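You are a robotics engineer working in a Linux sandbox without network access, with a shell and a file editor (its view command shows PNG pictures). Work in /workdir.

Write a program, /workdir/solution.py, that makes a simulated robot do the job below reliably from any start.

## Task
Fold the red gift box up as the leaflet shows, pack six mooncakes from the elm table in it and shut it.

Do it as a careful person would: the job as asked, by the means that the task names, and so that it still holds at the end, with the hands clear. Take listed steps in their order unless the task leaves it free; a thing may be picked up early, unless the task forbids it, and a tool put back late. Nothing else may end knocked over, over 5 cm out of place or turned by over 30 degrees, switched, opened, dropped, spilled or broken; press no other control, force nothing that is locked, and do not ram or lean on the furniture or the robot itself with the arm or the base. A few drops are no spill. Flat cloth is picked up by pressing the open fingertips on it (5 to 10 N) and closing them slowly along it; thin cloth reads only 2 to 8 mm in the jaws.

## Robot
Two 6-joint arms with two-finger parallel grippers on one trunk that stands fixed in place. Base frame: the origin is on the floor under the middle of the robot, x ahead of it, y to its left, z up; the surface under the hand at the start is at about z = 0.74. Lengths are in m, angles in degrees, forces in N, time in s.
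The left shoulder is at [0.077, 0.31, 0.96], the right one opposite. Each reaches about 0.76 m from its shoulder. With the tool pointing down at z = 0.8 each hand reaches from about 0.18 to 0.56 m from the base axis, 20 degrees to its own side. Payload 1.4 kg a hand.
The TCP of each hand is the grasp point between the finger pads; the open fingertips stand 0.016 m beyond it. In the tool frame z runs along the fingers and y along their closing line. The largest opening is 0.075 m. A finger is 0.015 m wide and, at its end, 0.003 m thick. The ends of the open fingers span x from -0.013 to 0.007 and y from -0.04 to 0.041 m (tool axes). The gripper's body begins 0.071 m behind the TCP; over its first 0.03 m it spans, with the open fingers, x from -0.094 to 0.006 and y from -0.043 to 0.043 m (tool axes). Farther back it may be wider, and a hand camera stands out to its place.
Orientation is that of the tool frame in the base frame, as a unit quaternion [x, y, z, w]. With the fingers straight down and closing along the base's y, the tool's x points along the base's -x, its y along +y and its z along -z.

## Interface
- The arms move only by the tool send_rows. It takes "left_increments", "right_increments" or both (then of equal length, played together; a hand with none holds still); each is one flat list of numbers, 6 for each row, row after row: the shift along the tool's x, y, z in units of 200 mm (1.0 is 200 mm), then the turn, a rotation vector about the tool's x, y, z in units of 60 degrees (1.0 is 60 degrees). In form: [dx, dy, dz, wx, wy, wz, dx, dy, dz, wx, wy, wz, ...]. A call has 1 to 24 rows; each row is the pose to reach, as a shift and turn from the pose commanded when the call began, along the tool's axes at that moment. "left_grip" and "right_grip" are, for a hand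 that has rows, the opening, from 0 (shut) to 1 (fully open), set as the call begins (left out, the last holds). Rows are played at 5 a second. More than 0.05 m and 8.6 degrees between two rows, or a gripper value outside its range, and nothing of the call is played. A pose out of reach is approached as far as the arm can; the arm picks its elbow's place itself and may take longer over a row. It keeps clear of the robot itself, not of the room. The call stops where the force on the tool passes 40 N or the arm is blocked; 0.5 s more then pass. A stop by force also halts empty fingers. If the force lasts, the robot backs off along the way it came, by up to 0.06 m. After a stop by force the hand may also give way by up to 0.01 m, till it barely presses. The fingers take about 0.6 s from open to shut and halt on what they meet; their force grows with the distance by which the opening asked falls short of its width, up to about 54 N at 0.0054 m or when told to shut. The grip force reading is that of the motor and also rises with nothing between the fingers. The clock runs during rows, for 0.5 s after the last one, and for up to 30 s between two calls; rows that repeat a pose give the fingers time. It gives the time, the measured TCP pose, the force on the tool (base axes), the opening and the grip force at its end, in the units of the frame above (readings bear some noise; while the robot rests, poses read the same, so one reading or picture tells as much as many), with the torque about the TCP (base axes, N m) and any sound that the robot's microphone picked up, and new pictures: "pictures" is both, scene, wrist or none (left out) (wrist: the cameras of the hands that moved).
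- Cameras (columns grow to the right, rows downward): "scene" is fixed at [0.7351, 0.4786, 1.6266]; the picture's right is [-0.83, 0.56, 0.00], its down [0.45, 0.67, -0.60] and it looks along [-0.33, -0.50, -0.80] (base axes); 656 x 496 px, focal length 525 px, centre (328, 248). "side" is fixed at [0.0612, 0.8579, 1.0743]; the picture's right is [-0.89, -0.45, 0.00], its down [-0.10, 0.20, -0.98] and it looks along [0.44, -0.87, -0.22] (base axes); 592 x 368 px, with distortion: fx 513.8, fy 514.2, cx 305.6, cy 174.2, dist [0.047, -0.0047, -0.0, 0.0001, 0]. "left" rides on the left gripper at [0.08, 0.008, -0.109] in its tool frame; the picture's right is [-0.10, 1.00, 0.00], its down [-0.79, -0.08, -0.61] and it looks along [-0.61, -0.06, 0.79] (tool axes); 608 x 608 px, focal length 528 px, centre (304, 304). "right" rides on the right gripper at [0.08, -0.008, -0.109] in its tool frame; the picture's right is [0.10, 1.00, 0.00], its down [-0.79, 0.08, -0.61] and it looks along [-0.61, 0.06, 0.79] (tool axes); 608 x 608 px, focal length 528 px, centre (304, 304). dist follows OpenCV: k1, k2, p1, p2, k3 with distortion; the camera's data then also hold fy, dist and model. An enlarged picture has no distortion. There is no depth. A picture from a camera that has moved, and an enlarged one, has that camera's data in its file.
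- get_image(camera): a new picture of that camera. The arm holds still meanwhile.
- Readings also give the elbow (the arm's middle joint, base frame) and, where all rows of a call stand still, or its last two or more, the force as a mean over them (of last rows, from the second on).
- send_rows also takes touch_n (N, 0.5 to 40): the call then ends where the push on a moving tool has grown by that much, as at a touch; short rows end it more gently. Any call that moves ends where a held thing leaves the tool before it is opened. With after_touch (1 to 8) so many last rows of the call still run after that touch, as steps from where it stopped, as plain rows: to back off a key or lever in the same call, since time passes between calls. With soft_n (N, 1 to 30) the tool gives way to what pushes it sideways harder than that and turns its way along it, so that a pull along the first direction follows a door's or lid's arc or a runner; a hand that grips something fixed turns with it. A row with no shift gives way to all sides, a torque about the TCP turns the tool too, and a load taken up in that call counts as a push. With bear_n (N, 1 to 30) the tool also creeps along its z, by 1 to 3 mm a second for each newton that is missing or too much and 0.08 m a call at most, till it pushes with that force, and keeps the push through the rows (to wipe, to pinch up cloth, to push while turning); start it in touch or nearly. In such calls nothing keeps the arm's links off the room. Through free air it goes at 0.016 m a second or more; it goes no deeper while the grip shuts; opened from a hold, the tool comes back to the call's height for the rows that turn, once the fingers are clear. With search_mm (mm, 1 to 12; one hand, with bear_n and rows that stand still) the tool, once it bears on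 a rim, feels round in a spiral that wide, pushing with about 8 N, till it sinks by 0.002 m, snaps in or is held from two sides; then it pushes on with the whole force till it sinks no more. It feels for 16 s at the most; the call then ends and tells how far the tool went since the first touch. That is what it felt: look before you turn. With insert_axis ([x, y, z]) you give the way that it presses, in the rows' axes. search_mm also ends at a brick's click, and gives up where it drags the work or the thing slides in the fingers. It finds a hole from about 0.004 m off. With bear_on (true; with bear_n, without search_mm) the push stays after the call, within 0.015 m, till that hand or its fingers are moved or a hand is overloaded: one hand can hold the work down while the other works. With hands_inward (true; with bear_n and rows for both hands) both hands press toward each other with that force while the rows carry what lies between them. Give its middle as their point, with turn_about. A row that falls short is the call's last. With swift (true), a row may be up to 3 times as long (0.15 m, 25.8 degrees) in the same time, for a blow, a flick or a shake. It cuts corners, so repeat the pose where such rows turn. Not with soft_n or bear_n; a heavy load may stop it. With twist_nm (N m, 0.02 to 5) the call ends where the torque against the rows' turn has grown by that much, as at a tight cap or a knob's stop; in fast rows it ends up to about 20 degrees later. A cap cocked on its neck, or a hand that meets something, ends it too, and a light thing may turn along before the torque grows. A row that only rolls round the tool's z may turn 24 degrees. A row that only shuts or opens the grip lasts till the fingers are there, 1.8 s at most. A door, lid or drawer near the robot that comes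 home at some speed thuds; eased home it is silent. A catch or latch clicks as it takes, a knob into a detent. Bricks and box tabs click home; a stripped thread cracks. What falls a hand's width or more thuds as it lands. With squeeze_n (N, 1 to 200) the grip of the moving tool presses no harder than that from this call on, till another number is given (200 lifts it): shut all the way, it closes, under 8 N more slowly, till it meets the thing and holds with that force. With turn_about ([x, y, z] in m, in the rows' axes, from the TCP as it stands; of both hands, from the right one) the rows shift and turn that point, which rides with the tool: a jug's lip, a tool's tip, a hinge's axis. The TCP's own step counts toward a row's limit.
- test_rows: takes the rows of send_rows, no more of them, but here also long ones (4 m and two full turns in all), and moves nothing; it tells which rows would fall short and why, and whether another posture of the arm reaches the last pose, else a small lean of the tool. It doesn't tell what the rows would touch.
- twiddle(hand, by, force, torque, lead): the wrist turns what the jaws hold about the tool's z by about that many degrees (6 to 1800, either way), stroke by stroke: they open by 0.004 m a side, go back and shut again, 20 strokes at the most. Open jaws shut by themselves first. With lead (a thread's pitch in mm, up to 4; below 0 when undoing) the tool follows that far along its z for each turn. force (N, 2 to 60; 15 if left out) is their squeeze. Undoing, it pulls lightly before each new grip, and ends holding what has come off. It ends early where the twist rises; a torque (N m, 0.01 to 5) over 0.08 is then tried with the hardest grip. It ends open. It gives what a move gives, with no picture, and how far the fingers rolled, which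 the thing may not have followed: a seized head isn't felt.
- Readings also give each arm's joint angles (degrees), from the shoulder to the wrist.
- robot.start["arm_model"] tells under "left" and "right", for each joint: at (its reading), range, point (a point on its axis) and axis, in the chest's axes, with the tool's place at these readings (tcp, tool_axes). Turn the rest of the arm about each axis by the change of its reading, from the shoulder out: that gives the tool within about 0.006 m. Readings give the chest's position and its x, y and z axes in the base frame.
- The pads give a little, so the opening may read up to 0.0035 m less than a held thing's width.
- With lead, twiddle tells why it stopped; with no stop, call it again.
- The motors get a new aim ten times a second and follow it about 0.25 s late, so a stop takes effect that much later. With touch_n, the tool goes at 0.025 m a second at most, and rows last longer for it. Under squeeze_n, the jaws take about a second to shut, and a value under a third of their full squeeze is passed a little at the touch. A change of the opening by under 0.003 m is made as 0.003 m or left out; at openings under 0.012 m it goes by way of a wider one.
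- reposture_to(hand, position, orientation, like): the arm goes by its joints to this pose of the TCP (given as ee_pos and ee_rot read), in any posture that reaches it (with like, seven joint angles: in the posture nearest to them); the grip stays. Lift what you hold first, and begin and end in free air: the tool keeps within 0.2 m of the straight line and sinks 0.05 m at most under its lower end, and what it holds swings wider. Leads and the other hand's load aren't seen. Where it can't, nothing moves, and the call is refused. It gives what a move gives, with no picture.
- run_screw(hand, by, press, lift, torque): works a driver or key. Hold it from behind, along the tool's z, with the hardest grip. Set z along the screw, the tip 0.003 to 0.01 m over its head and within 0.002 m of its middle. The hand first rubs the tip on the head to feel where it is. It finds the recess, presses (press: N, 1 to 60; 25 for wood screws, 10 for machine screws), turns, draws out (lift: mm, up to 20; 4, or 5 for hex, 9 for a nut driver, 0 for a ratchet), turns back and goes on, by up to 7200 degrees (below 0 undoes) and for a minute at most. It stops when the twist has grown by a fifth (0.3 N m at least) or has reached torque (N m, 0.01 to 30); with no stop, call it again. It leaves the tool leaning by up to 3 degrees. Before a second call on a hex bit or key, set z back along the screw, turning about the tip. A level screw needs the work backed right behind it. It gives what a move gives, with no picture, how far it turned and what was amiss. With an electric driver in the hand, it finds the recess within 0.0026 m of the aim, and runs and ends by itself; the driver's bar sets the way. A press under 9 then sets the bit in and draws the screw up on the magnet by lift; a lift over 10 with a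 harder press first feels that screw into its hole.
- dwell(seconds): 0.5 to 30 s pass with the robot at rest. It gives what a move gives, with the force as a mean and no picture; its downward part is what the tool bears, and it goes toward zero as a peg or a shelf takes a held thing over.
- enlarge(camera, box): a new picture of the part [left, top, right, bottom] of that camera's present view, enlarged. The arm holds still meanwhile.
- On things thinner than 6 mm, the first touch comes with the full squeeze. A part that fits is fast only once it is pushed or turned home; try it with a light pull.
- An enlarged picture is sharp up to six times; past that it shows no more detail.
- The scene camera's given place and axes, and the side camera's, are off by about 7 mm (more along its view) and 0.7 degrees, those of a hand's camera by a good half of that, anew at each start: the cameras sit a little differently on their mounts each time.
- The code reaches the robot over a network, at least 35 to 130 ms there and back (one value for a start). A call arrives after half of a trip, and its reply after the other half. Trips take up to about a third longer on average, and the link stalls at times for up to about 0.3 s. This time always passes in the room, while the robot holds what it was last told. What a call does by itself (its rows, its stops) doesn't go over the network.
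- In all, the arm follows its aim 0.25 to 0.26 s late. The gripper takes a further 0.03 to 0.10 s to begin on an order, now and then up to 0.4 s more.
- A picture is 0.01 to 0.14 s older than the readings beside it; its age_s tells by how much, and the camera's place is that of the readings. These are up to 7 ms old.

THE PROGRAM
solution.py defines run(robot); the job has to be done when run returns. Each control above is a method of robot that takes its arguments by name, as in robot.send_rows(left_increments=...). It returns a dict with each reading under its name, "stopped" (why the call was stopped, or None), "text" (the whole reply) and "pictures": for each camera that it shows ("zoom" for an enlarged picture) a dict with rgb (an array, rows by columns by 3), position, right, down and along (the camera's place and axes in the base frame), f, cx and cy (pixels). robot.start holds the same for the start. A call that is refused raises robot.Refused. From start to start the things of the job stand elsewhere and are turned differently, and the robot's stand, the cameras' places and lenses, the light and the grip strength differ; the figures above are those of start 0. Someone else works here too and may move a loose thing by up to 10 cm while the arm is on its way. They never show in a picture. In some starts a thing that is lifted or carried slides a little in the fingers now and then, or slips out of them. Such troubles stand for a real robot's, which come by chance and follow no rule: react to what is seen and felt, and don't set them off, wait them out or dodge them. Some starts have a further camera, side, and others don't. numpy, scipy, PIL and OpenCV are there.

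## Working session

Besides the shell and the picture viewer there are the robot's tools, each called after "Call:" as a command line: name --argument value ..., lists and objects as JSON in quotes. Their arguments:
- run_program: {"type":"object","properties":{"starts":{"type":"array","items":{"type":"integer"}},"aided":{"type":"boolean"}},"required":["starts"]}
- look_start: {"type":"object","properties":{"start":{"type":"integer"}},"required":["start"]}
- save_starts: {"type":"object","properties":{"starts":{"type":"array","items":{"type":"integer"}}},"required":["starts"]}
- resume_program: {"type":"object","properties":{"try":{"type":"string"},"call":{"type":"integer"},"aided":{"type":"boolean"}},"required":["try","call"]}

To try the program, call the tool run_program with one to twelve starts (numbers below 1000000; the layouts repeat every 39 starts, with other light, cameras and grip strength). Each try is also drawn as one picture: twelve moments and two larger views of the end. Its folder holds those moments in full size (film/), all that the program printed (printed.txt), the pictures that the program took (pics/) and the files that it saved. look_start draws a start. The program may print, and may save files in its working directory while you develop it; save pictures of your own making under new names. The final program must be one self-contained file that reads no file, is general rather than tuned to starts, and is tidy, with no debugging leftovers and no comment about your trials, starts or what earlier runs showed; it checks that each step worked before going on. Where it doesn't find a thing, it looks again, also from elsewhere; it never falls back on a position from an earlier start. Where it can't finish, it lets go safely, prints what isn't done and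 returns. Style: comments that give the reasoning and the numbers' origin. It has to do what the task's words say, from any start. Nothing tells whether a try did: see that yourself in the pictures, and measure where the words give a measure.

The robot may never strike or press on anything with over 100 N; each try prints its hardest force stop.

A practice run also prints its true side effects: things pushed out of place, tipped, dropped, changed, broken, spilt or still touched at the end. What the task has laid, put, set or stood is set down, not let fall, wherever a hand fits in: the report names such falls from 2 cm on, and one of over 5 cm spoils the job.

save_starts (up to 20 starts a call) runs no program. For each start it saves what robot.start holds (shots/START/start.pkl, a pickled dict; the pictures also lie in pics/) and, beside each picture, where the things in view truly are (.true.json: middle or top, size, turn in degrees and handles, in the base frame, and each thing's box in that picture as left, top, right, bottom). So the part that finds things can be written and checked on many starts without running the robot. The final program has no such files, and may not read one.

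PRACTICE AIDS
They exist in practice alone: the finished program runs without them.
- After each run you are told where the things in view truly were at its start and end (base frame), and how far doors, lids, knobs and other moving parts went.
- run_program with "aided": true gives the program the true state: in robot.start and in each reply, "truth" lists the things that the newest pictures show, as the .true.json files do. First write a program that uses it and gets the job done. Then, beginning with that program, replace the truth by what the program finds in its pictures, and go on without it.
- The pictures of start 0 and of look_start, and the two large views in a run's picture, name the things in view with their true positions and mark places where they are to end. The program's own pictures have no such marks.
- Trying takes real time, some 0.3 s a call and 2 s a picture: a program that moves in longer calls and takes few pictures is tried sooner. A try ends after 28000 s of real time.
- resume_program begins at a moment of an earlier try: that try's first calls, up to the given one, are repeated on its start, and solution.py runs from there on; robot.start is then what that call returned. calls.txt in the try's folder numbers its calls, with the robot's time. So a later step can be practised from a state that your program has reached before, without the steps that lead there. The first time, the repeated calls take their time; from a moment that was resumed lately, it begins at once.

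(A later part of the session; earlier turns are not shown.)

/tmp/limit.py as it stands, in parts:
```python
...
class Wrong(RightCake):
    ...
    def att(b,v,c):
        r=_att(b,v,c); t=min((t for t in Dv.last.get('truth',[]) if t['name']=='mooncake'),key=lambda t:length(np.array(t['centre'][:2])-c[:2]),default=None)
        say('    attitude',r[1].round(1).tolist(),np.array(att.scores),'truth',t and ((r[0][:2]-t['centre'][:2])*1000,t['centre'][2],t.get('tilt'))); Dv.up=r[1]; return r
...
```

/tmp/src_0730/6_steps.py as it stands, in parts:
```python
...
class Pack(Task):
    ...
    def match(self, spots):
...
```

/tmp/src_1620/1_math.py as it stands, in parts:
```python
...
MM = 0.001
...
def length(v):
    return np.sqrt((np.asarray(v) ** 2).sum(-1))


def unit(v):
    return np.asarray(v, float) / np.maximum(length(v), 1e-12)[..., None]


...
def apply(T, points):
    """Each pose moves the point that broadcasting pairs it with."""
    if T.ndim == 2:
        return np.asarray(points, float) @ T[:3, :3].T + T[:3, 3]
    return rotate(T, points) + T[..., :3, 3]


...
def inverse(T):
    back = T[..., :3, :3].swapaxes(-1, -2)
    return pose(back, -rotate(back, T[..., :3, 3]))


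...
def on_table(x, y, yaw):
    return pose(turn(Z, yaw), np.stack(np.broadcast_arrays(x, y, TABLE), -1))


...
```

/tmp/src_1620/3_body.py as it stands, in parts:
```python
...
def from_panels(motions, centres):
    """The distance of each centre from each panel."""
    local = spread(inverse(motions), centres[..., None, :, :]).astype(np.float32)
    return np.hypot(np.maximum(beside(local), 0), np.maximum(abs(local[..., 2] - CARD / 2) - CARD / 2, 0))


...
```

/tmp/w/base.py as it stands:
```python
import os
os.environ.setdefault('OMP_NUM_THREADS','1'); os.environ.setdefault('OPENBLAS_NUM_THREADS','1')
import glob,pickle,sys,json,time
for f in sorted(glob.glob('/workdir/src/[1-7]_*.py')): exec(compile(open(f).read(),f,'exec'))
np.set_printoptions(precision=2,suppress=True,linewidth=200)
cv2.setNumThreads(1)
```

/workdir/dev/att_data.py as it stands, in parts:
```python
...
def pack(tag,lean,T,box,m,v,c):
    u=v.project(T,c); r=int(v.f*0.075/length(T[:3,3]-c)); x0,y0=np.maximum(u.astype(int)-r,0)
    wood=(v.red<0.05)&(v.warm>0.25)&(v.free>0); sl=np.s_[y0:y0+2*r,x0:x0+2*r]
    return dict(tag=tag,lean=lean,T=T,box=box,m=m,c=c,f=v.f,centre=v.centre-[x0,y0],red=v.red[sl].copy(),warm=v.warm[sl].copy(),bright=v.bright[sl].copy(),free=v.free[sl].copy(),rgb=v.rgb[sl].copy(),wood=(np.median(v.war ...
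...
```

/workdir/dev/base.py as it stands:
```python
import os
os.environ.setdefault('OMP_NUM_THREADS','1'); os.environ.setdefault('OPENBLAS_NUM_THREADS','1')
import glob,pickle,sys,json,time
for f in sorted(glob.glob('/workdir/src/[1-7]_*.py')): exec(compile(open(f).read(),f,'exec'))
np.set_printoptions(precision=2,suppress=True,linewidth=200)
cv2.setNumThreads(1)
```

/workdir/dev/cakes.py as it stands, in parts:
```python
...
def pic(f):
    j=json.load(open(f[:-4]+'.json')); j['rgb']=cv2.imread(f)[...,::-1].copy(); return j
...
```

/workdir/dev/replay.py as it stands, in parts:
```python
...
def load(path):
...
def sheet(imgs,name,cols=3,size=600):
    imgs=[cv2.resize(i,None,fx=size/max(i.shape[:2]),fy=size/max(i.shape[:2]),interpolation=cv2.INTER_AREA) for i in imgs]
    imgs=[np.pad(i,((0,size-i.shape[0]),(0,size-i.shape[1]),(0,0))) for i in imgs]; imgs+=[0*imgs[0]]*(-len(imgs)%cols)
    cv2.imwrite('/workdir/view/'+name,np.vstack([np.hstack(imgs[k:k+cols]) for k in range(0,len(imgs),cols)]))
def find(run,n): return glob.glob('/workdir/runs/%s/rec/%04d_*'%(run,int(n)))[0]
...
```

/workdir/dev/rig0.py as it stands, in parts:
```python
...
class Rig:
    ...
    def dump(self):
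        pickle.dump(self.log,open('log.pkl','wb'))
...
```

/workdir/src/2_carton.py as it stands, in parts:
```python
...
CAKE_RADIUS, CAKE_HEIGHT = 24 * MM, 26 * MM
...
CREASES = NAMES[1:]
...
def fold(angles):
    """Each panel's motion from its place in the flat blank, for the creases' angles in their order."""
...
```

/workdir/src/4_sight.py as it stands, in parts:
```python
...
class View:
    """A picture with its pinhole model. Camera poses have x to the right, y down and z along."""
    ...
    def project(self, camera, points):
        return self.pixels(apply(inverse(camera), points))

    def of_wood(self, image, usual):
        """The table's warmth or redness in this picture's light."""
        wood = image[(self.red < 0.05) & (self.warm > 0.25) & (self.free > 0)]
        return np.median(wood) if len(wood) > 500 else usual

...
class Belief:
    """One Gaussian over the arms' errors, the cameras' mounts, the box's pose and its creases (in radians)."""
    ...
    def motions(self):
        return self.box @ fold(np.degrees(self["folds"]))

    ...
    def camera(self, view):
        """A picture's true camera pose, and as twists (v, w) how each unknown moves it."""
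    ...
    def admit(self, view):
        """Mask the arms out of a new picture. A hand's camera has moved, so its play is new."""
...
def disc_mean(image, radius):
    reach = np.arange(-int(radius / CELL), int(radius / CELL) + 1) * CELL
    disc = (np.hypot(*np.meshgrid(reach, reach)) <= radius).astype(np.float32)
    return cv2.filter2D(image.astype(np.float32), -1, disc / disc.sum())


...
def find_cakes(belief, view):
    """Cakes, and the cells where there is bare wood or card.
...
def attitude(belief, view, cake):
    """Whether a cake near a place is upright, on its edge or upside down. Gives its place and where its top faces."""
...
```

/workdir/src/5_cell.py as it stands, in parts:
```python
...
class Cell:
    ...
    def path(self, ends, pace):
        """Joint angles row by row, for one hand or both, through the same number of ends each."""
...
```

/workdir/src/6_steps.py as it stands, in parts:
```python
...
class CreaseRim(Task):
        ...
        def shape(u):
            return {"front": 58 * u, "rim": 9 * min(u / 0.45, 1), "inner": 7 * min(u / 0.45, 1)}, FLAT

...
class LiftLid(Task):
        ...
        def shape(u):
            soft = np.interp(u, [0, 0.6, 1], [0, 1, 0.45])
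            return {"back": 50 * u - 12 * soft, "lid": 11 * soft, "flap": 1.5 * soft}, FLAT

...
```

```bash
cd /workdir; sed -n 19,86p src/4_sight.py; sed -n '/^CELL = /,/^def find_cakes/p' src/4_sight.py; sed -n 1,8p src/4_sight.py; cat dev/replay.py | head -40; ls dev; diff <(sed -n '/^def find_cakes/,/^def cell_of/p' /tmp/src_1620/4_sight.py) <(sed -n '/^def find_cakes/,/^def cake_skin/p' src/4_sight.py)
```

```text
class View:
    """A picture with its pinhole model. Camera poses have x to the right, y down and z along."""

    def __init__(self, picture, hands, name):
        self.rgb, self.f = picture["rgb"], picture["f"]
        self.hands = [copy.copy(hand) for hand in hands.values()]
        self.hand = next((hand for hand in self.hands if hand.side == name), None)
        # Pixel centres lie at whole numbers in the array, at halves in the camera's data.
        self.centre = np.array([picture["cx"], picture["cy"]]) - 0.5
        self.size = np.array(self.rgb.shape[1::-1])
        axes = np.column_stack([picture[key] for key in ("right", "down", "along")])
        self.given = pose(Rotation.from_matrix(axes).as_matrix(), picture["position"])
        self.mount = inverse(self.hand.read) @ self.given if self.hand else None
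        r, g, b = np.log(cv2.GaussianBlur(self.rgb.astype(np.float32), (0, 0), 0.8) + 6).transpose(2, 0, 1)
        self.red, self.warm, self.bright = r + b - 2 * g, r - b, r
        self.free = np.ones(self.red.shape, np.uint8)

    def pixels(self, local):
        return self.f * local[..., :2] / np.maximum(local[..., 2:], 1e-3) + self.centre

    def project(self, camera, points):
        return self.pixels(apply(inverse(camera), points))

    def of_wood(self, image, usual):
        """The table's warmth or redness in this picture's light."""
        wood = image[(self.red < 0.05) & (self.warm > 0.25) & (self.free > 0)]
        return np.median(wood) if len(wood) > 500 else usual

    def mask(self, camera, centres, radii):
        """Rule out the part of the picture that these balls cover."""
        local = apply(inverse(camera), centres)
        for (u, v), point, radius in zip(self.pixels(local), local, radii):
            if point[2] > max(radius, 0.5 * length(point)):
                cv2.circle(self.free, (int(u), int(v)), int(self.f * radius * length(point) / point[2] ** 2), 0, -1)

    def edge_distances(self):
        """For each direction of passing from red to not red, how far away the nearest such edge is."""
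        red = (self.red > RED).astype(np.uint8)
        red = cv2.morphologyEx(red, cv2.MORPH_OPEN, np.ones((2, 2), np.uint8), anchor=(0, 0))
        edge = (red > cv2.erode(red, np.ones((3, 3), np.uint8))) & (self.free > 0)
        dv, du = np.gradient(cv2.GaussianBlur(np.clip(self.red, 0, 2 * RED), (0, 0), 1.2))
        direction = np.arctan2(-dv[edge], -du[edge]) / (2 * np.pi) * DIRECTIONS
        maps = []
        for k in range(DIRECTIONS):
            others = np.ones_like(red)
            others[edge] = abs((direction - k + DIRECTIONS / 2) % DIRECTIONS - DIRECTIONS / 2) > 1
            maps.append(cv2.distanceTransform(others, cv2.DIST_L2, 3))
        return np.array(maps)

    def trace(self, points, tangents):
        """Pixels, outward normals, foreshortening and pixels a metre of edge points in the camera's frame."""
        pixels = self.pixels(points)
        scale = self.f / np.maximum(points[..., 2], 1e-3)
        way = (self.pixels(points + MM * tangents) - pixels) / (MM * scale[..., None])
        inside = (abs(pixels - self.size / 2) < self.size / 2 - 4).all(-1) & (points[..., 2] > 0.05)
        pixels = np.where(inside[..., None], pixels, 0)
        u, v = np.moveaxis(np.rint(pixels).astype(int), -1, 0)
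        return pixels, unit(way[..., ::-1] * [-1, 1]), length(way) * inside * self.free[v, u], scale

    def agreement(self, points, tangents, tolerance):
        """How well each edge point is borne out (0 to 1), and its weight."""
        pixels, normals, weight, scale = self.trace(points, tangents)
        u, v = np.moveaxis(np.rint(pixels).astype(int), -1, 0)
        k = np.rint(np.arctan2(normals[..., 1], normals[..., 0]) / (2 * np.pi) * DIRECTIONS).astype(int)
        miss = (self.edge_distances[k % DIRECTIONS, v, u] / (tolerance * scale + 1)) ** 2
        return np.maximum(1 - miss, 0), weight

CELL = 2 * MM
COOLEST = -0.33  # of wood, against its usual warmth; grey things are at about -0.55
CELLS = np.stack(np.meshgrid(np.arange(0.1, 0.8, CELL), np.arange(-0.64, 0.52, CELL), indexing="ij"), -1)


def from_above(belief, view, height):
    """For each cell at a height: whether the picture shows it, its warmth over the wood's, and its redness."""
    pixels = view.project(belief.camera(view)[0], np.dstack([CELLS, np.full(CELLS.shape[:2], height)]))
    pixels = np.clip(pixels, -9, 9999).astype(np.float32)
    free, warm, red = (cv2.remap(image, pixels, None, cv2.INTER_LINEAR) for image in (view.free, view.warm, view.red))
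    return free > 0, warm - view.of_wood(view.warm, 0.55), red


def disc_mean(image, radius):
    reach = np.arange(-int(radius / CELL), int(radius / CELL) + 1) * CELL
    disc = (np.hypot(*np.meshgrid(reach, reach)) <= radius).astype(np.float32)
    return cv2.filter2D(image.astype(np.float32), -1, disc / disc.sum())


def over_wood(free, warm, red):
    """Warmth over that of the wood close by: the window's light makes parts of the table cooler."""
    wood = free & (red < RED / 2) & (warm > COOLEST)
    for _ in range(3):
        total, count = (cv2.GaussianBlur(np.float32(values * wood), (0, 0), 25 * MM / CELL) for values in (warm, 1))
        level = total / (count + 0.02)
        wood &= warm < level + 0.12
    return warm - level


def find_cakes(belief, view):


# ------------------------------------------------------------------------------------------------
# Pictures. Redness, log(R B / G^2), is about 0.8 on the card's faces in any light, and within 0.15
# of zero on wood, on grey things and on the card's cut edges. Warmth, log(R / B), is about 0.5 on
# wood, twice that on pastry, and about zero on the leaflet, the walls and the floor.

RED, GOLD = 0.36, -0.4
exec(open('/workdir/dev/base.py').read())
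def sn(n): return n if isinstance(n,str) else ''.join(w[0] for w in n[0].split())+'NF'[n[1]<0]
AB={n:(n[:2] if isinstance(n,str) else sn(n)) for n in CREASES}
def fs(f): return ' '.join('%s%.0f'%(AB[n],f[n]) for n in CREASES if abs(f.get(n,0))>1.5)
def load(path):
    d=pickle.load(open(path,'rb')); start=d['start']; chest=pose(np.transpose(start["chest axes"]),start["chest position"])
    ch={s:Chain(start['arm_model'][s],chest) for s in SIDES}; views=[]
    for r in d['views']:
        hands={s:Hand(s,ch[s],start) for s in SIDES}
        for s in SIDES: vars(hands[s]).update(r['hands'][s])
        v=View(dict(r['picture'],rgb=cv2.imdecode(r['png'],1)),hands,r['name']); v.raw=r; views.append(v)
    def belief(k):
        b=Belief(); b.x,b.P=(a.copy() for a in d[k]); return b
    room=Room(); vars(room).update(d['room'])
    return d,views,belief('before'),belief('after'),room
def draw(b,v,scale=1,room=None,crop=False):
    img=cv2.resize(v.rgb[...,::-1],None,fx=scale,fy=scale); cam=b.camera(v)[0]
    m=cv2.resize(v.free,None,fx=scale,fy=scale,interpolation=cv2.INTER_NEAREST)==0; img[m]=(img[m]*.7+np.array([60,0,0])).astype(np.uint8)
    _,pts,tg,shown=card_edges(cam[:3,3],b.motions(),slice(None))
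    val,w=v.agreement(apply(inverse(cam),pts),tg@cam[:3,:3],.003)
    for p,s,a,ww in zip(v.project(cam,pts),shown,val,w):
        if s and ww>0 and abs(p).max()<2000: cv2.circle(img,tuple(((p+.5)*scale-.5).round().astype(int).tolist()),2,(0,255,0) if a>.4 else (255,255,0),-1)
    if room:
        for c in room.all_cakes(b.box):
            p=v.project(cam,c)
            if abs(p).max()<2000: cv2.drawMarker(img,tuple((p*scale).astype(int).tolist()),(255,0,255),cv2.MARKER_CROSS,14,2)
    return img
def sheet(imgs,name,cols=3,size=600):
    imgs=[cv2.resize(i,None,fx=size/max(i.shape[:2]),fy=size/max(i.shape[:2]),interpolation=cv2.INTER_AREA) for i in imgs]
    imgs=[np.pad(i,((0,size-i.shape[0]),(0,size-i.shape[1]),(0,0))) for i in imgs]; imgs+=[0*imgs[0]]*(-len(imgs)%cols)
    cv2.imwrite('/workdir/view/'+name,np.vstack([np.hstack(imgs[k:k+cols]) for k in range(0,len(imgs),cols)]))
def find(run,n): return glob.glob('/workdir/runs/%s/rec/%04d_*'%(run,int(n)))[0]
if __name__=='__main__':
    imgs=[]
    for n in sys.argv[2:]:
        d,views,b0,b1,room=load(find(sys.argv[1],n)); print(n,d['task'],'before',fs(b0.folds),'\n after',fs(b1.folds),'\n truth',fs(views[-1].raw['truth']['now']))
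        for v in views:
            x=b1.x.copy(),b1.P.copy(); b1.admit(v); b1.x,b1.P=x
            imgs.append(draw(b1,v,1,room))
    sheet(imgs,'a.png',min(3,len(imgs)))
apex.py
att_data.py
b.sh
ba.py
base.py
cakes.py
core.py
cp.py
dog.py
e1.py
e10.py
e11.py
e12.py
e13.py
e14.py
e15.py
e16.py
e17.py
e18.py
e19.py
e2.py
e20.py
e21.py
e22.py
e23.py
e24.py
e25.py
e26.py
e27.py
e28.py
e29.py
e3.py
e30.py
e31.py
e32.py
e33.py
e34.py
e35.py
e36.py
e37.py
e38.py
e39.py
e4.py
e40.py
e41.py
e42.py
e43.py
e44.py
e45.py
e46.py
e47.py
e48.py
e49.py
e5.py
e50.py
e51.py
e52.py
e53.py
e54.py
e55.py
e56.py
e57.py
e6.py
e7.py
e8.py
e9.py
ed.py
est.py
exp_fall.py
exp_grip.py
explain.py
fitcol.py
fitcol2.py
fitcol3.py
flat.py
geo.py
harness.py
kin.py
lag.py
last.sh
leaf.py
mk.sh
mock.py
mock0.py
model.py
mont.py
o.sh
off.py
p.sh
pack.py
plot.py
pnp.py
rect.py
replay.py
rig0.py
rig1.py
rig2.py
seg.py
seg.sh
seq.py
shape.py
sheet.py
sk.py
sk2.py
sk_old.py
sk_pinch.py
stiff.py
stiff2.py
study.py
study.txt
study2.py
t1.py
tab.py
tabz.py
top.py
vis.py
x.sh
y.sh
12c12
<     pastry = plain & (np.minimum(warm, warm_low) > 0.1)
---
>     pastry = plain & ((np.minimum(warm, warm_low) > 0.1) | (red < GOLD))
19c19
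<              & (mottled > 0.045) & (disc_mean(free, 28 * MM) > 0.95))
---
>              & ((mottled > 0.045) | (disc_mean(red < GOLD, 16 * MM) > 0.8)) & (disc_mean(free, 28 * MM) > 0.95))
30c30
< def cell_of(point):
---
> def cake_skin(spacing=5.2 * MM):
```

```bash
cd /workdir; cat dev/cakes.py | head -50; cat > /tmp/q.py <<'E'
import sys; sys.argv=['x']
exec(open('/workdir/dev/replay.py').read().split("if __name__")[0])
imgs=[]
for run in ('131_start208','131_start200','131_start145'):
    d,views,b0,b1,room=load(find(run,20)); true=np.array(views[-1].raw['truth']['cakes'])
    print(run,(true[:,:2]*1000).round().tolist())
    for v in views:
        x=b1.x.copy(),b1.P.copy(); b1.admit(v); b1.x,b1.P=x
        out=[]
        for g in (-9,-0.4):
            GOLD=g; f=find_cakes(b1,v)[0]
            out.append([(c[:2]*1000).round().astype(int).tolist() for c in f if length(true[:,:2]-c[:2]).min()>.03])
        print('  ',v.raw['name'],v.raw['call'],'wood red %.2f'%v.of_wood(v.red,0),out)
        if out[0]!=out[1] and len(imgs)<6:
            img=v.rgb[...,::-1].copy()
            for c in out[1]: cv2.drawMarker(img,tuple(v.project(b1.camera(v)[0],np.array([c[0]/1000,c[1]/1000,.766])).astype(int).tolist()),(255,0,255),cv2.MARKER_CROSS,14,2)
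            imgs.append(img)
sheet(imgs,'a.png',3,500)
E
python3 /tmp/q.py
```

```text
# collects the pictures taken just before a pick: a lone hand picture between two send_rows with open jaws
exec(open('/workdir/dev/base.py').read())
def pic(f):
    j=json.load(open(f[:-4]+'.json')); j['rgb']=cv2.imread(f)[...,::-1].copy(); return j
def blob_guess(v):
    m=((v.warm>np.median(v.warm[60:200,150:450])+0.3)&(v.red<RED)); m[260:]=0; m[:,:170]=0; m[:,420:]=0
    m=cv2.morphologyEx(m.astype(np.uint8),cv2.MORPH_OPEN,np.ones((9,9)))
    n,l,st,ce=cv2.connectedComponentsWithStats(m)
    if n<2: return None,0
    k=1+st[1:,4].argmax(); return ce[k],st[k,4]
131_start208 [[437.0, -297.0], [350.0, -314.0], [346.0, 260.0], [484.0, -183.0], [540.0, 268.0], [457.0, 300.0]]
   scene 2 wood red -0.08 [[], []]
   left 3 wood red -0.15 [[], [[332, -266], [414, -252], [458, -147]]]
   right 4 wood red -0.14 [[], [[444, 264], [523, 234]]]
   scene 5 wood red -0.08 [[], []]
   left 7 wood red -0.14 [[], [[341, -274], [423, -258], [467, -153]]]
   left 9 wood red -0.15 [[], []]
   left 11 wood red -0.14 [[], [[339, -267], [419, -251], [462, -146]]]
   right 14 wood red -0.14 [[], [[446, 270]]]
   right 16 wood red -0.15 [[], []]
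   right 18 wood red -0.14 [[], [[513, 239]]]
   scene 20 wood red -0.08 [[], []]
131_start200 [[380.0, 276.0], [512.0, 303.0], [547.0, -307.0], [461.0, -312.0], [592.0, 319.0], [669.0, -322.0]]
   scene 2 wood red -0.12 [[], []]
   left 3 wood red -0.11 [[], [[528, -275], [639, -282]]]
   right 4 wood red -0.13 [[], [[571, 290]]]
   scene 5 wood red -0.13 [[], []]
   left 7 wood red -0.11 [[], [[456, -275], [537, -278], [650, -283]]]
   left 9 wood red -0.12 [[], []]
   left 11 wood red -0.10 [[], [[448, -271], [531, -273], [640, -278]]]
   right 14 wood red -0.13 [[], []]
   right 16 wood red -0.13 [[], []]
   right 18 wood red -0.12 [[], [[482, 258]]]
   scene 20 wood red -0.13 [[], []]
131_start145 [[412.0, 251.0], [418.0, -391.0], [312.0, 231.0], [513.0, 219.0], [310.0, -328.0], [653.0, -259.0]]
   scene 2 wood red -0.11 [[], []]
   left 3 wood red -0.10 [[], [[299, -286], [400, -343], [619, -217]]]
   right 4 wood red -0.09 [[], []]
   scene 5 wood red -0.12 [[], []]
   left 7 wood red -0.11 [[], [[409, -352]]]
   left 9 wood red -0.11 [[], [[614, -242]]]
   left 11 wood red -0.10 [[], [[401, -350]]]
   right 14 wood red -0.08 [[], []]
   right 16 wood red -0.10 [[], [[619, -244]]]
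   right 18 wood red -0.09 [[], [[487, 192]]]
   scene 20 wood red -0.12 [[], []]
```

```bash
cd /workdir; cat dev/att_data.py; cat > dev/fc_test.py <<'E'
import sys; argv=sys.argv; sys.argv=['x']
exec(open('/workdir/dev/replay.py').read().split("if __name__")[0])
import inspect as _i, multiprocessing as mp, collections
src=open('/workdir/src/4_sight.py').read(); src=src[src.index('def find_cakes'):src.index('def cake_skin')]
A='pastry = plain & ((np.minimum(warm, warm_low) > 0.1) | (red < GOLD))'; B='((mottled > 0.045) | (disc_mean(red < GOLD, 16 * MM) > 0.8))'
V={'old':src.replace(A,'pastry = plain & (np.minimum(warm, warm_low) > 0.1)').replace(B,'(mottled > 0.045)'),'now':src,
   'both':src.replace(A,'pastry = plain & ((warm > 0.1) | (red < GOLD)) & ((warm_low > 0.1) | (red_low < GOLD))')}
F={}
for k,s in V.items():
    g=dict(globals()); exec(s,g); F[k]=g['find_cakes']
def one(f):
    d,views,b0,b1,room=load(f); res=[]
    for v in views:
        true=np.reshape(v.raw['truth']['cakes'],(-1,3))
        x=b1.x.copy(),b1.P.copy()
        try: b1.admit(v)
        except Exception: continue
        b1.x,b1.P=x; eye=b1.camera(v)[0][:3,3]; row={}
        for k,fn in F.items():
            found=[c for c in fn(b1,v)[0] if c[0]>room.edge+.015 and room.end<c[1]<.42 and from_panels(b1.motions(),c-np.outer([0,.012],Z)).min()>.7*CAKE_RADIUS]
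            D=cdist(np.reshape(found,(-1,3))[:,:2],true[:,:2])
            row[k]=([c[:2].round(3).tolist()+[round(unit(eye-c)[2],2)] for c,dd in zip(found,D) if dd.min(initial=1)>.03],[j for j in range(len(true)) if D[:,j].min(initial=1)<.03])
        res.append((f,v.raw['name'],v.raw['call'],true,row))
    return res
if __name__=='__main__':
    files=sorted(glob.glob('/workdir/runs/131_*/rec/*'))+sorted(glob.glob('/workdir/runs/12[78]_*/rec/0020*'))
    with mp.Pool(2) as p: R=sum(p.map(one,files),[])
    pickle.dump(R,open('/tmp/fc.pkl','wb'))
    for k in F: print(k,'phantoms',sum(len(r[4][k][0]) for r in R),'found',sum(len(r[4][k][1]) for r in R),'views',len(R))
E
time timeout 550 python3 dev/fc_test.py
```

```text
# builds /tmp/att.pkl: (tag, lean class, belief x, view raw, cake) for offline tuning of attitude()
exec(open('/workdir/dev/replay.py').read().split("if __name__")[0])
exec(open('/workdir/dev/cakes.py').read().split('\n',2)[2])
class Cam:
    def __init__(s,T,box,m): s.T,s.box,s.m=T,box,m
    def camera(s,v): return s.T,None
    def motions(s): return s.m
def pack(tag,lean,T,box,m,v,c):
    u=v.project(T,c); r=int(v.f*0.075/length(T[:3,3]-c)); x0,y0=np.maximum(u.astype(int)-r,0)
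    wood=(v.red<0.05)&(v.warm>0.25)&(v.free>0); sl=np.s_[y0:y0+2*r,x0:x0+2*r]
    return dict(tag=tag,lean=lean,T=T,box=box,m=m,c=c,f=v.f,centre=v.centre-[x0,y0],red=v.red[sl].copy(),warm=v.warm[sl].copy(),bright=v.bright[sl].copy(),free=v.free[sl].copy(),rgb=v.rgb[sl].copy(),wood=(np.median(v.warm[wood]),np.median(v.red[wood])) if wood.sum()>500 else (.55,-.05))
out=[]; far=on_table(5,5,0); flat=far@fold(np.zeros(len(CREASES)))
def lone(f,lean):
    v=View(pic(f),{},'x'); c,a=blob_guess(v)
    if c is None or not(5000<a<20000) and lean==0: return
    ray=v.given[:3,:3]@np.r_[(c-v.centre)/v.f,1]; p=v.given[:3,3]+ray*(TABLE+.013-v.given[2,3])/ray[2]; p=np.r_[p[:2],TABLE+.026]
    for _ in range(2): p=attitude(Belief(),v,p)[0]
    out.append(pack('table '+f[14:],lean,v.given,far,flat,v,p))
for k in (523,536,546,556,567,577,587): lone('/workdir/runs/130_start203/pics/%d_right.png'%k,90)
lone('/workdir/runs/128_start151/pics/476_left.png',180)
for d in sorted(glob.glob('/workdir/runs/130_start*')+glob.glob('/workdir/runs/128_start*')):
    al=sorted(glob.glob(d+'/pics/*.png')); names=[os.path.basename(f) for f in al]; num=[int(n.split('_')[0]) for n in names]
    for i,f in enumerate(al[1:-1],1):
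        if num[i]>330 and num[i]-num[i-1]>1 and num[i+1]-num[i]>1 and 'zoom' in names[i-3] and 'scene' not in f and 'zoom' not in f and not('203' in d and num[i]>515) and '151/pics/476' not in f:
            if (View(pic(f),{},'x').red>RED).mean()<0.25: lone(f,0)
for f in sorted(glob.glob('/workdir/runs/128_start*/rec/*_*.pkl'))+[find('127_start136',487)]:
    if int(os.path.basename(f)[:4])<380 or 'calib' in f: continue
    d,views,b0,b1,room=load(f)
    if not str(d['task']).startswith(('cake 6','cake 3')): continue
    for v in views:
        x=b1.x.copy(),b1.P.copy(); b1.admit(v); b1.x,b1.P=x; T=b1.camera(v)[0]
        for c in find_cakes(b1,v)[0]:
            l=apply(inverse(b1.box),c)
            if (in_tray(l) or on_open_lid(l)) and unit(T[:3,3]-c)[2]>.55 and 'look' in f:
                lean=180 if l[1]>.1 or '151' in f and l[0]<-.03 and l[1]<0 else 0
                out.append(pack('tray '+f[14:]+' '+v.raw['name'],lean,T,b1.box,b1.motions(),v,c))
pickle.dump(out,open('/tmp/att.pkl','wb')); print(len(out),collections.Counter((o['tag'][:5],o['lean']) for o in out))
old phantoms 19 found 962 views 404
now phantoms 441 found 815 views 404
both phantoms 19 found 962 views 404
real	1m14.840s
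user	2m16.315s
sys	0m6.338s
```

```bash
cd /workdir; cat > /tmp/q.py <<'E'
import sys; sys.argv=['x']
exec(open('/workdir/dev/fc_test.py').read().split("if __name__=='__main__':\n    files")[0])
R=pickle.load(open('/tmp/fc.pkl','rb'))
for f,name,call,true,row in R:
    if row['both'][0]: print('PH',f[14:],name,call,row['both'][0])
print()
for f,name,call,true,row in R:
    for j,t in enumerate(true):
        if t[2]>.76 and name=='scene': print('EDGE',f[14:],name,call,t,j in row['both'][1])
for f in [find('127_start136',487)]+sorted(glob.glob('/workdir/runs/128_start151/rec/04[2-9]*look*')):
    d,views,b0,b1,room=load(f)
    for v in views:
        x=b1.x.copy(),b1.P.copy(); b1.admit(v); b1.x,b1.P=x
        print(f[14:],v.raw['name'],{k:[(apply(inverse(b1.box),c)[:2]*1000).round().astype(int).tolist() for c in fn(b1,v)[0]] for k,fn in F.items() if k!='now'})
E
python3 /tmp/q.py | cut -c1-260
```

```text
PH 131_start145/rec/0034_look.pkl left 33 [[0.462, -0.484, np.float64(0.27)]]
PH 131_start145/rec/0050_look.pkl left 49 [[0.461, -0.482, np.float64(0.27)]]
PH 131_start145/rec/0063_look.pkl left 62 [[0.461, -0.482, np.float64(0.27)]]
PH 131_start145/rec/0080_look.pkl left 79 [[0.461, -0.482, np.float64(0.27)], [0.496, -0.426, np.float64(0.28)]]
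PH 131_start145/rec/0096_look.pkl left 95 [[0.461, -0.482, np.float64(0.27)]]
PH 131_start145/rec/0111_look.pkl left 110 [[0.461, -0.482, np.float64(0.27)]]
PH 131_start145/rec/0119_look.pkl left 118 [[0.461, -0.482, np.float64(0.28)]]
PH 131_start145/rec/0119_look.pkl right 119 [[0.591, 0.198, np.float64(0.4)]]
PH 131_start145/rec/0135_look.pkl left 134 [[0.461, -0.482, np.float64(0.28)]]
PH 131_start145/rec/0145_look.pkl left 144 [[0.461, -0.482, np.float64(0.28)]]
PH 131_start147/rec/0064_look.pkl right 64 [[0.622, 0.171, np.float64(0.41)]]
PH 131_start147/rec/0090_look.pkl right 90 [[0.612, 0.184, np.float64(0.41)]]
PH 131_start147/rec/0107_look.pkl right 107 [[0.612, 0.184, np.float64(0.41)]]
PH 131_start149/rec/0067_look.pkl left 66 [[0.493, -0.39, np.float64(0.31)]]
PH 131_start200/rec/0051_look.pkl left 50 [[0.369, -0.387, np.float64(0.33)]]
PH 131_start204/rec/0034_look.pkl left 33 [[0.38, -0.372, np.float64(0.33)]]
PH 131_start204/rec/0045_look.pkl left 44 [[0.38, -0.372, np.float64(0.33)]]
PH 131_start204/rec/0056_look.pkl left 55 [[0.379, -0.372, np.float64(0.33)]]

EDGE 131_start145/rec/0034_look.pkl scene 32 [ 0.45 -0.43  0.76] False
EDGE 131_start145/rec/0050_look.pkl scene 48 [ 0.45 -0.43  0.76] False
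EDGE 131_start145/rec/0050_look.pkl scene 48 [ 0.43 -0.36  0.76] True
EDGE 131_start145/rec/0063_look.pkl scene 61 [ 0.45 -0.43  0.76] False
EDGE 131_start145/rec/0080_look.pkl scene 78 [ 0.45 -0.43  0.76] False
EDGE 131_start145/rec/0080_look.pkl scene 78 [ 0.48 -0.36  0.76] True
EDGE 131_start145/rec/0096_look.pkl scene 94 [ 0.45 -0.43  0.76] False
EDGE 131_start145/rec/0111_look.pkl scene 109 [ 0.45 -0.43  0.76] False
EDGE 131_start145/rec/0111_look.pkl scene 109 [0.58 0.17 0.76] False
EDGE 131_start145/rec/0119_look.pkl scene 117 [ 0.45 -0.43  0.76] False
EDGE 131_start145/rec/0119_look.pkl scene 117 [0.58 0.17 0.76] False
EDGE 131_start145/rec/0135_look.pkl scene 133 [ 0.45 -0.43  0.76] False
EDGE 131_start145/rec/0145_look.pkl scene 143 [ 0.45 -0.43  0.76] False
EDGE 131_start147/rec/0033_look.pkl scene 31 [ 0.45 -0.36  0.76] True
EDGE 131_start147/rec/0064_look.pkl scene 62 [0.6  0.14 0.76] True
EDGE 131_start147/rec/0074_look.pkl scene 72 [0.59 0.15 0.76] True
EDGE 131_start147/rec/0090_look.pkl scene 88 [0.59 0.15 0.76] True
EDGE 131_start147/rec/0090_look.pkl scene 88 [ 0.53 -0.21  0.76] True
EDGE 131_start147/rec/0107_look.pkl scene 105 [0.59 0.15 0.76] True
EDGE 131_start149/rec/0034_look.pkl scene 32 [ 0.44 -0.35  0.76] True
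EDGE 131_start149/rec/0067_look.pkl scene 65 [ 0.47 -0.34  0.76] True
EDGE 131_start149/rec/0098_look.pkl scene 96 [ 0.39 -0.38  0.76] False
EDGE 131_start149/rec/0114_look.pkl scene 112 [ 0.41 -0.4   0.76] False
EDGE 131_start149/rec/0130_look.pkl scene 128 [ 0.35 -0.42  0.76] False
EDGE 131_start200/rec/0051_look.pkl scene 49 [ 0.36 -0.34  0.76] False
EDGE 131_start204/rec/0034_look.pkl scene 32 [ 0.38 -0.32  0.76] True
EDGE 131_start204/rec/0045_look.pkl scene 43 [ 0.38 -0.32  0.76] True
EDGE 131_start204/rec/0056_look.pkl scene 54 [ 0.38 -0.32  0.76] True
EDGE 131_start204/rec/0118_look.pkl scene 116 [ 0.32 -0.26  0.76] True
127_start136/rec/0487_look.pkl scene {'old': [[56, 36], [-6, 34], [-59, 36], [-61, -2]], 'both': [[50, 149], [56, 36], [-6, 34], [-59, 36], [-61, -2]]}
127_start136/rec/0487_look.pkl left {'old': [[55, 35], [-8, 35], [-4, -22], [-59, 37], [-62, -20]], 'both': [[47, 149], [55, 35], [-8, 35], [-4, -22], [-59, 37], [-62, -20]]}
127_start136/rec/0487_look.pkl right {'old': [[-6, 29], [-3, -28], [-58, 25], [-63, -25]], 'both': [[50, 132], [-6, 29], [-3, -28], [-58, 25], [-63, -25]]}
128_start151/rec/0426_look.pkl scene {'old': [[164, 273], [39, 417], [0, -122], [-96, 333], [-64, 39]], 'both': [[164, 273], [39, 417], [0, -122], [-96, 333], [-64, 39]]}
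128_start151/rec/0426_look.pkl left {'old': [[38, 422], [-3, -124], [-69, 40]], 'both': [[38, 422], [-3, -124], [-69, 40]]}
128_start151/rec/0426_look.pkl right {'old': [[244, -132], [-64, 27]], 'both': [[244, -132], [-64, 27]]}
128_start151/rec/0440_look.pkl scene {'old': [[164, 273], [40, 418], [-96, 333], [-64, 38], [-55, -9]], 'both': [[164, 273], [40, 418], [-96, 333], [-64, 38], [-55, -9]]}
128_start151/rec/0440_look.pkl left {'old': [[164, 273], [37, 424], [-70, 40]], 'both': [[164, 273], [37, 424], [-70, 40], [-65, -20]]}
128_start151/rec/0440_look.pkl right {'old': [[244, -132], [-64, 24], [-61, -41]], 'both': [[244, -132], [-64, 24], [-61, -41]]}
128_start151/rec/0454_look.pkl scene {'old': [[164, 273], [40, 417], [-3, 36], [-55, -9], [-64, 38]], 'both': [[164, 273], [40, 417], [-3, 36], [-55, -9], [-64, 38]]}
128_start151/rec/0454_look.pkl left {'old': [[164, 273], [38, 423], [-9, 36], [-68, 41]], 'both': [[164, 273], [38, 423], [-9, 36], [-68, 41], [-65, -20]]}
128_start151/rec/0454_look.pkl right {'old': [[245, -133], [-6, 29], [-63, 23]], 'both': [[245, -133], [-6, 29], [-63, 23], [-62, -41]]}
128_start151/rec/0468_look.pkl scene {'old': [[164, 273], [40, 419], [-2, 33], [1, -6], [-64, 38], [-55, -9]], 'both': [[164, 273], [40, 419], [-2, 33], [1, -6], [-64, 38], [-55, -9]]}
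128_start151/rec/0468_look.pkl left {'old': [[37, 423], [-10, 35], [-3, -14], [-69, 41]], 'both': [[37, 423], [-10, 35], [-3, -14], [-69, 41], [-65, -20]]}
128_start151/rec/0468_look.pkl right {'old': [[-6, 28], [-3, -23], [-63, 23]], 'both': [[-6, 28], [-3, -23], [-63, 23], [-62, -41]]}
128_start151/rec/0483_look.pkl scene {'old': [[164, 273], [61, 37], [-2, 33], [1, -7], [-63, 38], [-55, -9]], 'both': [[164, 273], [61, 37], [-2, 33], [1, -7], [-63, 38], [-55, -9]]}
128_start151/rec/0483_look.pkl left {'old': [[54, 37], [-9, 34], [-3, -14], [-69, 41]], 'both': [[54, 37], [-9, 34], [-3, -14], [-69, 41], [-65, -20]]}
128_start151/rec/0483_look.pkl right {'old': [[-6, 28], [-3, -23], [-63, 24]], 'both': [[-6, 28], [-3, -23], [-63, 24], [-62, -41]]}
128_start151/rec/0496_look.pkl scene {'old': [[61, 37], [-2, 33], [1, -6], [-63, 38], [-55, -9]], 'both': [[61, 37], [-2, 33], [1, -6], [-63, 38], [-55, -9]]}
128_start151/rec/0496_look.pkl left {'old': [[54, 37], [-10, 35], [-3, -14], [-69, 41]], 'both': [[54, 37], [-10, 35], [-3, -14], [-69, 41], [-65, -20]]}
128_start151/rec/0496_look.pkl right {'old': [[-6, 28], [-3, -23], [-63, 23]], 'both': [[-6, 28], [-3, -23], [-63, 23], [-62, -41]]}
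```

```bash
cd /workdir; python3 - <<'E'
import sys; sys.path.insert(0,'/workdir/dev'); from ed import *
sub(4,"pastry = plain & ((np.minimum(warm, warm_low) > 0.1) | (red < GOLD))","pastry = plain & ((warm > 0.1) | (red < GOLD)) & ((warm_low > 0.1) | (red_low < GOLD))",1)
E
cat > dev/att_data2.py <<'E'
exec(open('/workdir/dev/att_data.py').read().split("out=[]; far")[0])
out=[o for o in pickle.load(open('/tmp/att.pkl','rb')) if not o['tag'].startswith('exp')]
for f in sorted(glob.glob('/workdir/runs/131_start*/rec/*_look.pkl')):
    d,views,b0,b1,room=load(f)
    for v in views[:-3]:
        if not v.hand: continue
        x=b1.x.copy(),b1.P.copy(); b1.admit(v); b1.x,b1.P=x; T=b1.camera(v)[0]; true=np.array(v.raw['truth']['cakes'])
        for c in find_cakes(b1,v)[0]:
            dd=length(true[:,:2]-c[:2]); t=true[dd.argmin()]
            if dd.min()<.03 and length(T[:3,3]-c)<.28:
                lean=90 if t[2]>.76 else 180*(attitude(b1,v,c)[1][2]<-.5)
                out.append(pack('exp %s %d d%.0f e%.2f'%(f[23:26],v.raw['call'],1000*length(T[:3,3]-c),unit(T[:3,3]-c)[2]),lean,T,b1.box,b1.motions(),v,c))
pickle.dump(out,open('/tmp/att.pkl','wb')); print(len(out),collections.Counter((o['tag'][:3],o['lean']) for o in out))
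E
python3 dev/att_data2.py; ls /tmp/*.py; grep -l "att.pkl" /tmp/*.py dev/*.py
```

```text
297 Counter({('tra', 0): 155, ('tab', 0): 129, ('tab', 90): 7, ('tra', 180): 5, ('tab', 180): 1})
/tmp/a.py
/tmp/amb.py
/tmp/b.py
/tmp/base.py
/tmp/c1.py
/tmp/c2.py
/tmp/c3.py
/tmp/ck.py
/tmp/ck2.py
/tmp/ck3.py
/tmp/ck4.py
/tmp/ck5.py
/tmp/clk.py
/tmp/e.py
/tmp/e1.py
/tmp/e2.py
/tmp/e3.py
/tmp/e4.py
/tmp/e5.py
/tmp/e6.py
/tmp/e7.py
/tmp/exp.py
/tmp/exp2.py
/tmp/far.py
/tmp/g1.py
/tmp/g2.py
/tmp/g3.py
/tmp/g4.py
/tmp/gl.py
/tmp/gl2.py
/tmp/lag.py
/tmp/lay.py
/tmp/limit.py
/tmp/lk.py
/tmp/m1.py
/tmp/m10.py
/tmp/m2.py
/tmp/m3.py
/tmp/m4.py
/tmp/m5.py
/tmp/m6.py
/tmp/m7.py
/tmp/m8.py
/tmp/m9.py
/tmp/p12.py
/tmp/q.py
/tmp/r1.py
/tmp/r2.py
/tmp/r3.py
/tmp/r4.py
/tmp/s1.py
/tmp/s2.py
/tmp/saved.py
/tmp/seg.py
/tmp/sl.py
/tmp/sl2.py
/tmp/solution_130.py
/tmp/st3.py
/tmp/t.py
/tmp/t1.py
/tmp/t2.py
/tmp/t3.py
/tmp/t4.py
/tmp/t5.py
/tmp/t6.py
/tmp/ta.py
/tmp/tb.py
/tmp/v1.py
/tmp/v2.py
/tmp/v3.py
/tmp/v4.py
/tmp/w1.py
/tmp/w2.py
/tmp/z1.py
dev/att_data.py
dev/att_data2.py
```

```bash
cd /workdir; python3 - <<'E'
import sys; sys.argv=['x']
exec(open('/workdir/dev/replay.py').read().split("if __name__")[0])
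for f in sorted(glob.glob('runs/131_start147/rec/*'))[:4]:
    d,views,b0,b1,room=load(f); print(f,[(v.raw['name'],v.raw['call']) for v in views])
E
grep -n "picture\|get_image" runs/131_start147/calls.log | head -20; ls runs/131_start147/pics | grep png | tr '\n' ' '; grep -n "def picture" -A16 src/5_cell.py
```

```text
runs/131_start147/rec/0020_calibrate.pkl [('scene', 2), ('left', 3), ('right', 4), ('scene', 5), ('left', 7), ('left', 9), ('left', 11), ('right', 14), ('right', 16), ('right', 18), ('scene', 20)]
runs/131_start147/rec/0033_look.pkl [('scene', 31), ('left', 32), ('right', 33)]
runs/131_start147/rec/0049_look.pkl [('scene', 47), ('left', 48), ('right', 49)]
runs/131_start147/rec/0064_look.pkl [('scene', 62), ('left', 63), ('right', 64)]
2:2 3 get_image {'camera': 'scene'} 
3:3 3 get_image {'camera': 'left'} 
4:4 3 get_image {'camera': 'right'} 
7:7 6 get_image {'camera': 'left'} 
9:9 10 get_image {'camera': 'left'} 
11:11 15 get_image {'camera': 'left'} 
14:14 19 get_image {'camera': 'right'} 
16:16 23 get_image {'camera': 'right'} 
18:18 27 get_image {'camera': 'right'} 
25:22 38 get_image {'camera': 'right'} 
36:32 57 get_image {'camera': 'left'} 
37:33 57 get_image {'camera': 'right'} 
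40:35 67 get_image {'camera': 'right'} 
43:36 67 get_image {'camera': 'right'} 
47:38 81 get_image {'camera': 'right'} 
58:48 100 get_image {'camera': 'left'} 
59:49 100 get_image {'camera': 'right'} 
62:51 109 get_image {'camera': 'right'} 
68:53 119 get_image {'camera': 'left'} 
79:63 141 get_image {'camera': 'left'} 
000_left.png 000_right.png 000_scene.png 000_side.png 002_scene.png 003_left.png 004_right.png 005_zoom.png 007_left.png 010_left.png 012_left.png 016_right.png 019_right.png 021_right.png 024_zoom.png 027_right.png 039_zoom.png 040_left.png 041_right.png 044_right.png 045_right.png 048_right.png 060_zoom.png 061_left.png 062_right.png 065_right.png 068_left.png 080_zoom.png 081_left.png 082_right.png 084_left.png 092_zoom.png 093_left.png 094_right.png 097_left.png 099_right.png 112_zoom.png 113_left.png 114_right.png 116_right.png 117_right.png 121_right.png 132_zoom.png 133_left.png 134_right.png 136_right.png 328:    def picture(self, camera):
329-        return View(self.call("get_image", camera=camera)["pictures"][camera], self.hands, camera)
330-
331-    def close_up(self):
332-        """The scene camera's view of the carton and a hand's breadth around it."""
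333-        camera = self.belief.camera(self.scene)[0]
334-        pixels = self.scene.project(camera, apply(self.belief.motions()[RIM_PANEL], RIM_AT))
335-        margin = 0.06 * self.scene.f / length(camera[:3, 3] - self.belief.box[:3, 3])
336-        box = np.r_[np.maximum(pixels.min(0) - margin, 0), np.minimum(pixels.max(0) + margin, self.scene.size)]
337-        if min(box[2:] - box[:2]) < 60:
338-            return self.picture("scene")
339-        return View(self.call("enlarge", camera="scene", box=box.tolist())["pictures"]["zoom"], self.hands, "scene")
340-
341-    def gaze(self, side, position, target, roll=0):
342-        """The key with the fingertips at a place, and a target in the part of the picture that they leave free."""
343-        mount = inverse(TIP) @ self.mounts[side]
344-        own, eye = aim(rotate(mount, [0, -0.33, 1]), rotate(mount, Y)), position
```

```bash
cd /workdir; cat > dev/att_data2.py <<'E'
exec(open('/workdir/dev/att_data.py').read().split("out=[]; far")[0])
import re
far=on_table(5,5,0); flat=far@fold(np.zeros(len(CREASES)))
out=[o for o in pickle.load(open('/tmp/att.pkl','rb')) if not o['tag'].startswith('exp')]
for d in sorted(glob.glob('/workdir/runs/131_start*')):
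    pics=[f for f in sorted(glob.glob(d+'/pics/*.png')) if '/000_' not in f]; L=open(d+'/calls.log').read().split('\n'); k=0
    for i,l in enumerate(L):
        if re.match(r'\d+ \d+ (get_image|enlarge)',l):
            f=pics[k]; k+=1
            if 'attitude' in L[i+1]:
                tilt=int(re.search(r', (\d+)\)$',L[i+1]).group(1)); lean=0 if tilt<30 else 90 if tilt<130 else 180
                if max(abs(float(x)) for x in re.search(r'array\(\[(.*),(.*)\]\)',L[i+1]).groups())>40: continue
                v=View(pic(f),{},'x'); b=Belief(); b.camera=lambda v:(v.given,None); b.motions=lambda:flat
                cs=find_cakes(b,v)[0]
                if not cs: print('none',f); continue
                c=min(cs,key=lambda c:length(v.project(v.given,c)-[290,170]))
                out.append(pack('exp %s %s e%.2f'%(d[-3:],os.path.basename(f)[:3],unit(v.given[:3,3]-c)[2]),lean,v.given,far,flat,v,c))
pickle.dump(out,open('/tmp/att.pkl','wb')); print(len(out),collections.Counter((o['tag'][:3],o['lean']) for o in out))
E
python3 dev/att_data2.py
cat > dev/att_test.py <<'E'
exec(open('/workdir/dev/replay.py').read().split("if __name__")[0])
import multiprocessing as mp
D=pickle.load(open('/tmp/att.pkl','rb'))
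class B:
    def __init__(s,o): s.o,s.box=o,o['box']
    def camera(s,v): return s.o['T'],None
    def motions(s): return s.o['m']
def mk(o):
    v=View.__new__(View); v.f,v.centre,v.red,v.warm,v.bright,v.free,v.rgb=(o[k] for k in 'f centre red warm bright free rgb'.split())
    v.of_wood=lambda image,usual:o['wood'][int(image is v.red)]; return v
def one(i):
    o=D[i]; r=attitude(B(o),mk(o),o['c']); return attitude.scores,r
def report(R):
    for lean in (0,90,180):
        for kind in ('tab','tra','exp'):
            m=sorted((round(r[0][lean//90]-max(r[0][:lean//90]+r[0][lean//90+1:]),1),i) for i,(o,r) in enumerate(zip(D,R)) if o['lean']==lean and o['tag'][:3]==kind)
            if m: print(lean,kind,len(m),'median %.0f'%m[len(m)//2][0],' '.join('%.1f(%d)'%x for x in m[:9]))
if __name__=='__main__':
    with mp.Pool(2) as p: R=p.map(one,range(len(D)))
    report(R); pickle.dump(R,open('/tmp/attR.pkl','wb'))
E
time python3 dev/att_test.py
```

```text
377 Counter({('tra', 0): 155, ('tab', 0): 129, ('exp', 90): 38, ('exp', 0): 30, ('exp', 180): 12, ('tab', 90): 7, ('tra', 180): 5, ('tab', 180): 1})
0 tab 129 median 31 9.9(112) 10.8(107) 13.9(23) 14.1(10) 14.8(69) 16.3(82) 16.5(127) 16.7(37) 18.9(55)
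0 tra 155 median 19 1.8(154) 4.0(234) 5.4(265) 6.2(163) 7.3(210) 7.4(196) 7.5(253) 7.6(272) 7.7(179)
0 exp 30 median 32 18.3(368) 20.2(308) 23.4(313) 24.9(371) 26.5(354) 27.4(325) 28.3(307) 28.8(320) 28.9(374)
90 tab 7 median 12 5.1(1) 11.4(4) 12.1(0) 12.2(6) 20.6(5) 34.2(3) 34.9(2)
90 exp 38 median 12 -2.7(361) -2.3(372) -1.4(298) -0.4(366) 0.3(316) 0.9(319) 3.1(309) 4.1(329) 4.4(310)
180 tab 1 median 11 10.6(7)
180 tra 5 median 12 5.0(231) 6.1(224) 12.3(282) 15.2(287) 16.1(293)
180 exp 12 median 18 -35.7(345) 6.9(301) 8.2(302) 14.6(333) 16.2(334) 17.6(349) 17.9(350) 18.6(348) 19.4(343)
real	0m36.681s
user	0m59.412s
sys	0m11.745s
```

```bash
cd /workdir; cat > dev/att_show.py <<'E'
exec(open('/workdir/dev/att_test.py').read().split("if __name__=='__main__':\n    with")[0])
R=pickle.load(open('/tmp/attR.pkl','rb')); imgs=[]
for i in map(int,sys.argv[1:]):
    o=D[i]; n=220; s=n/max(o['rgb'].shape[:2])
    a=cv2.resize(o['rgb'][...,::-1].copy(),None,fx=s,fy=s); red=o['red']-o['wood'][1]
    b=cv2.applyColorMap(cv2.resize(np.uint8(np.clip((red+.7)*255,0,255)),None,fx=s,fy=s),cv2.COLORMAP_JET)
    cv2.putText(a,'%d %d %s'%(i,o['lean'],np.round(R[i][0]).astype(int)),(2,14),0,.45,(255,255,255),1)
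    imgs+=[a,b]
sheet(imgs,'a.png',6,220)
E
python3 dev/att_show.py 361 372 298 366 316 319 309 345 112 107 154 234
```

```text
(no output)
```

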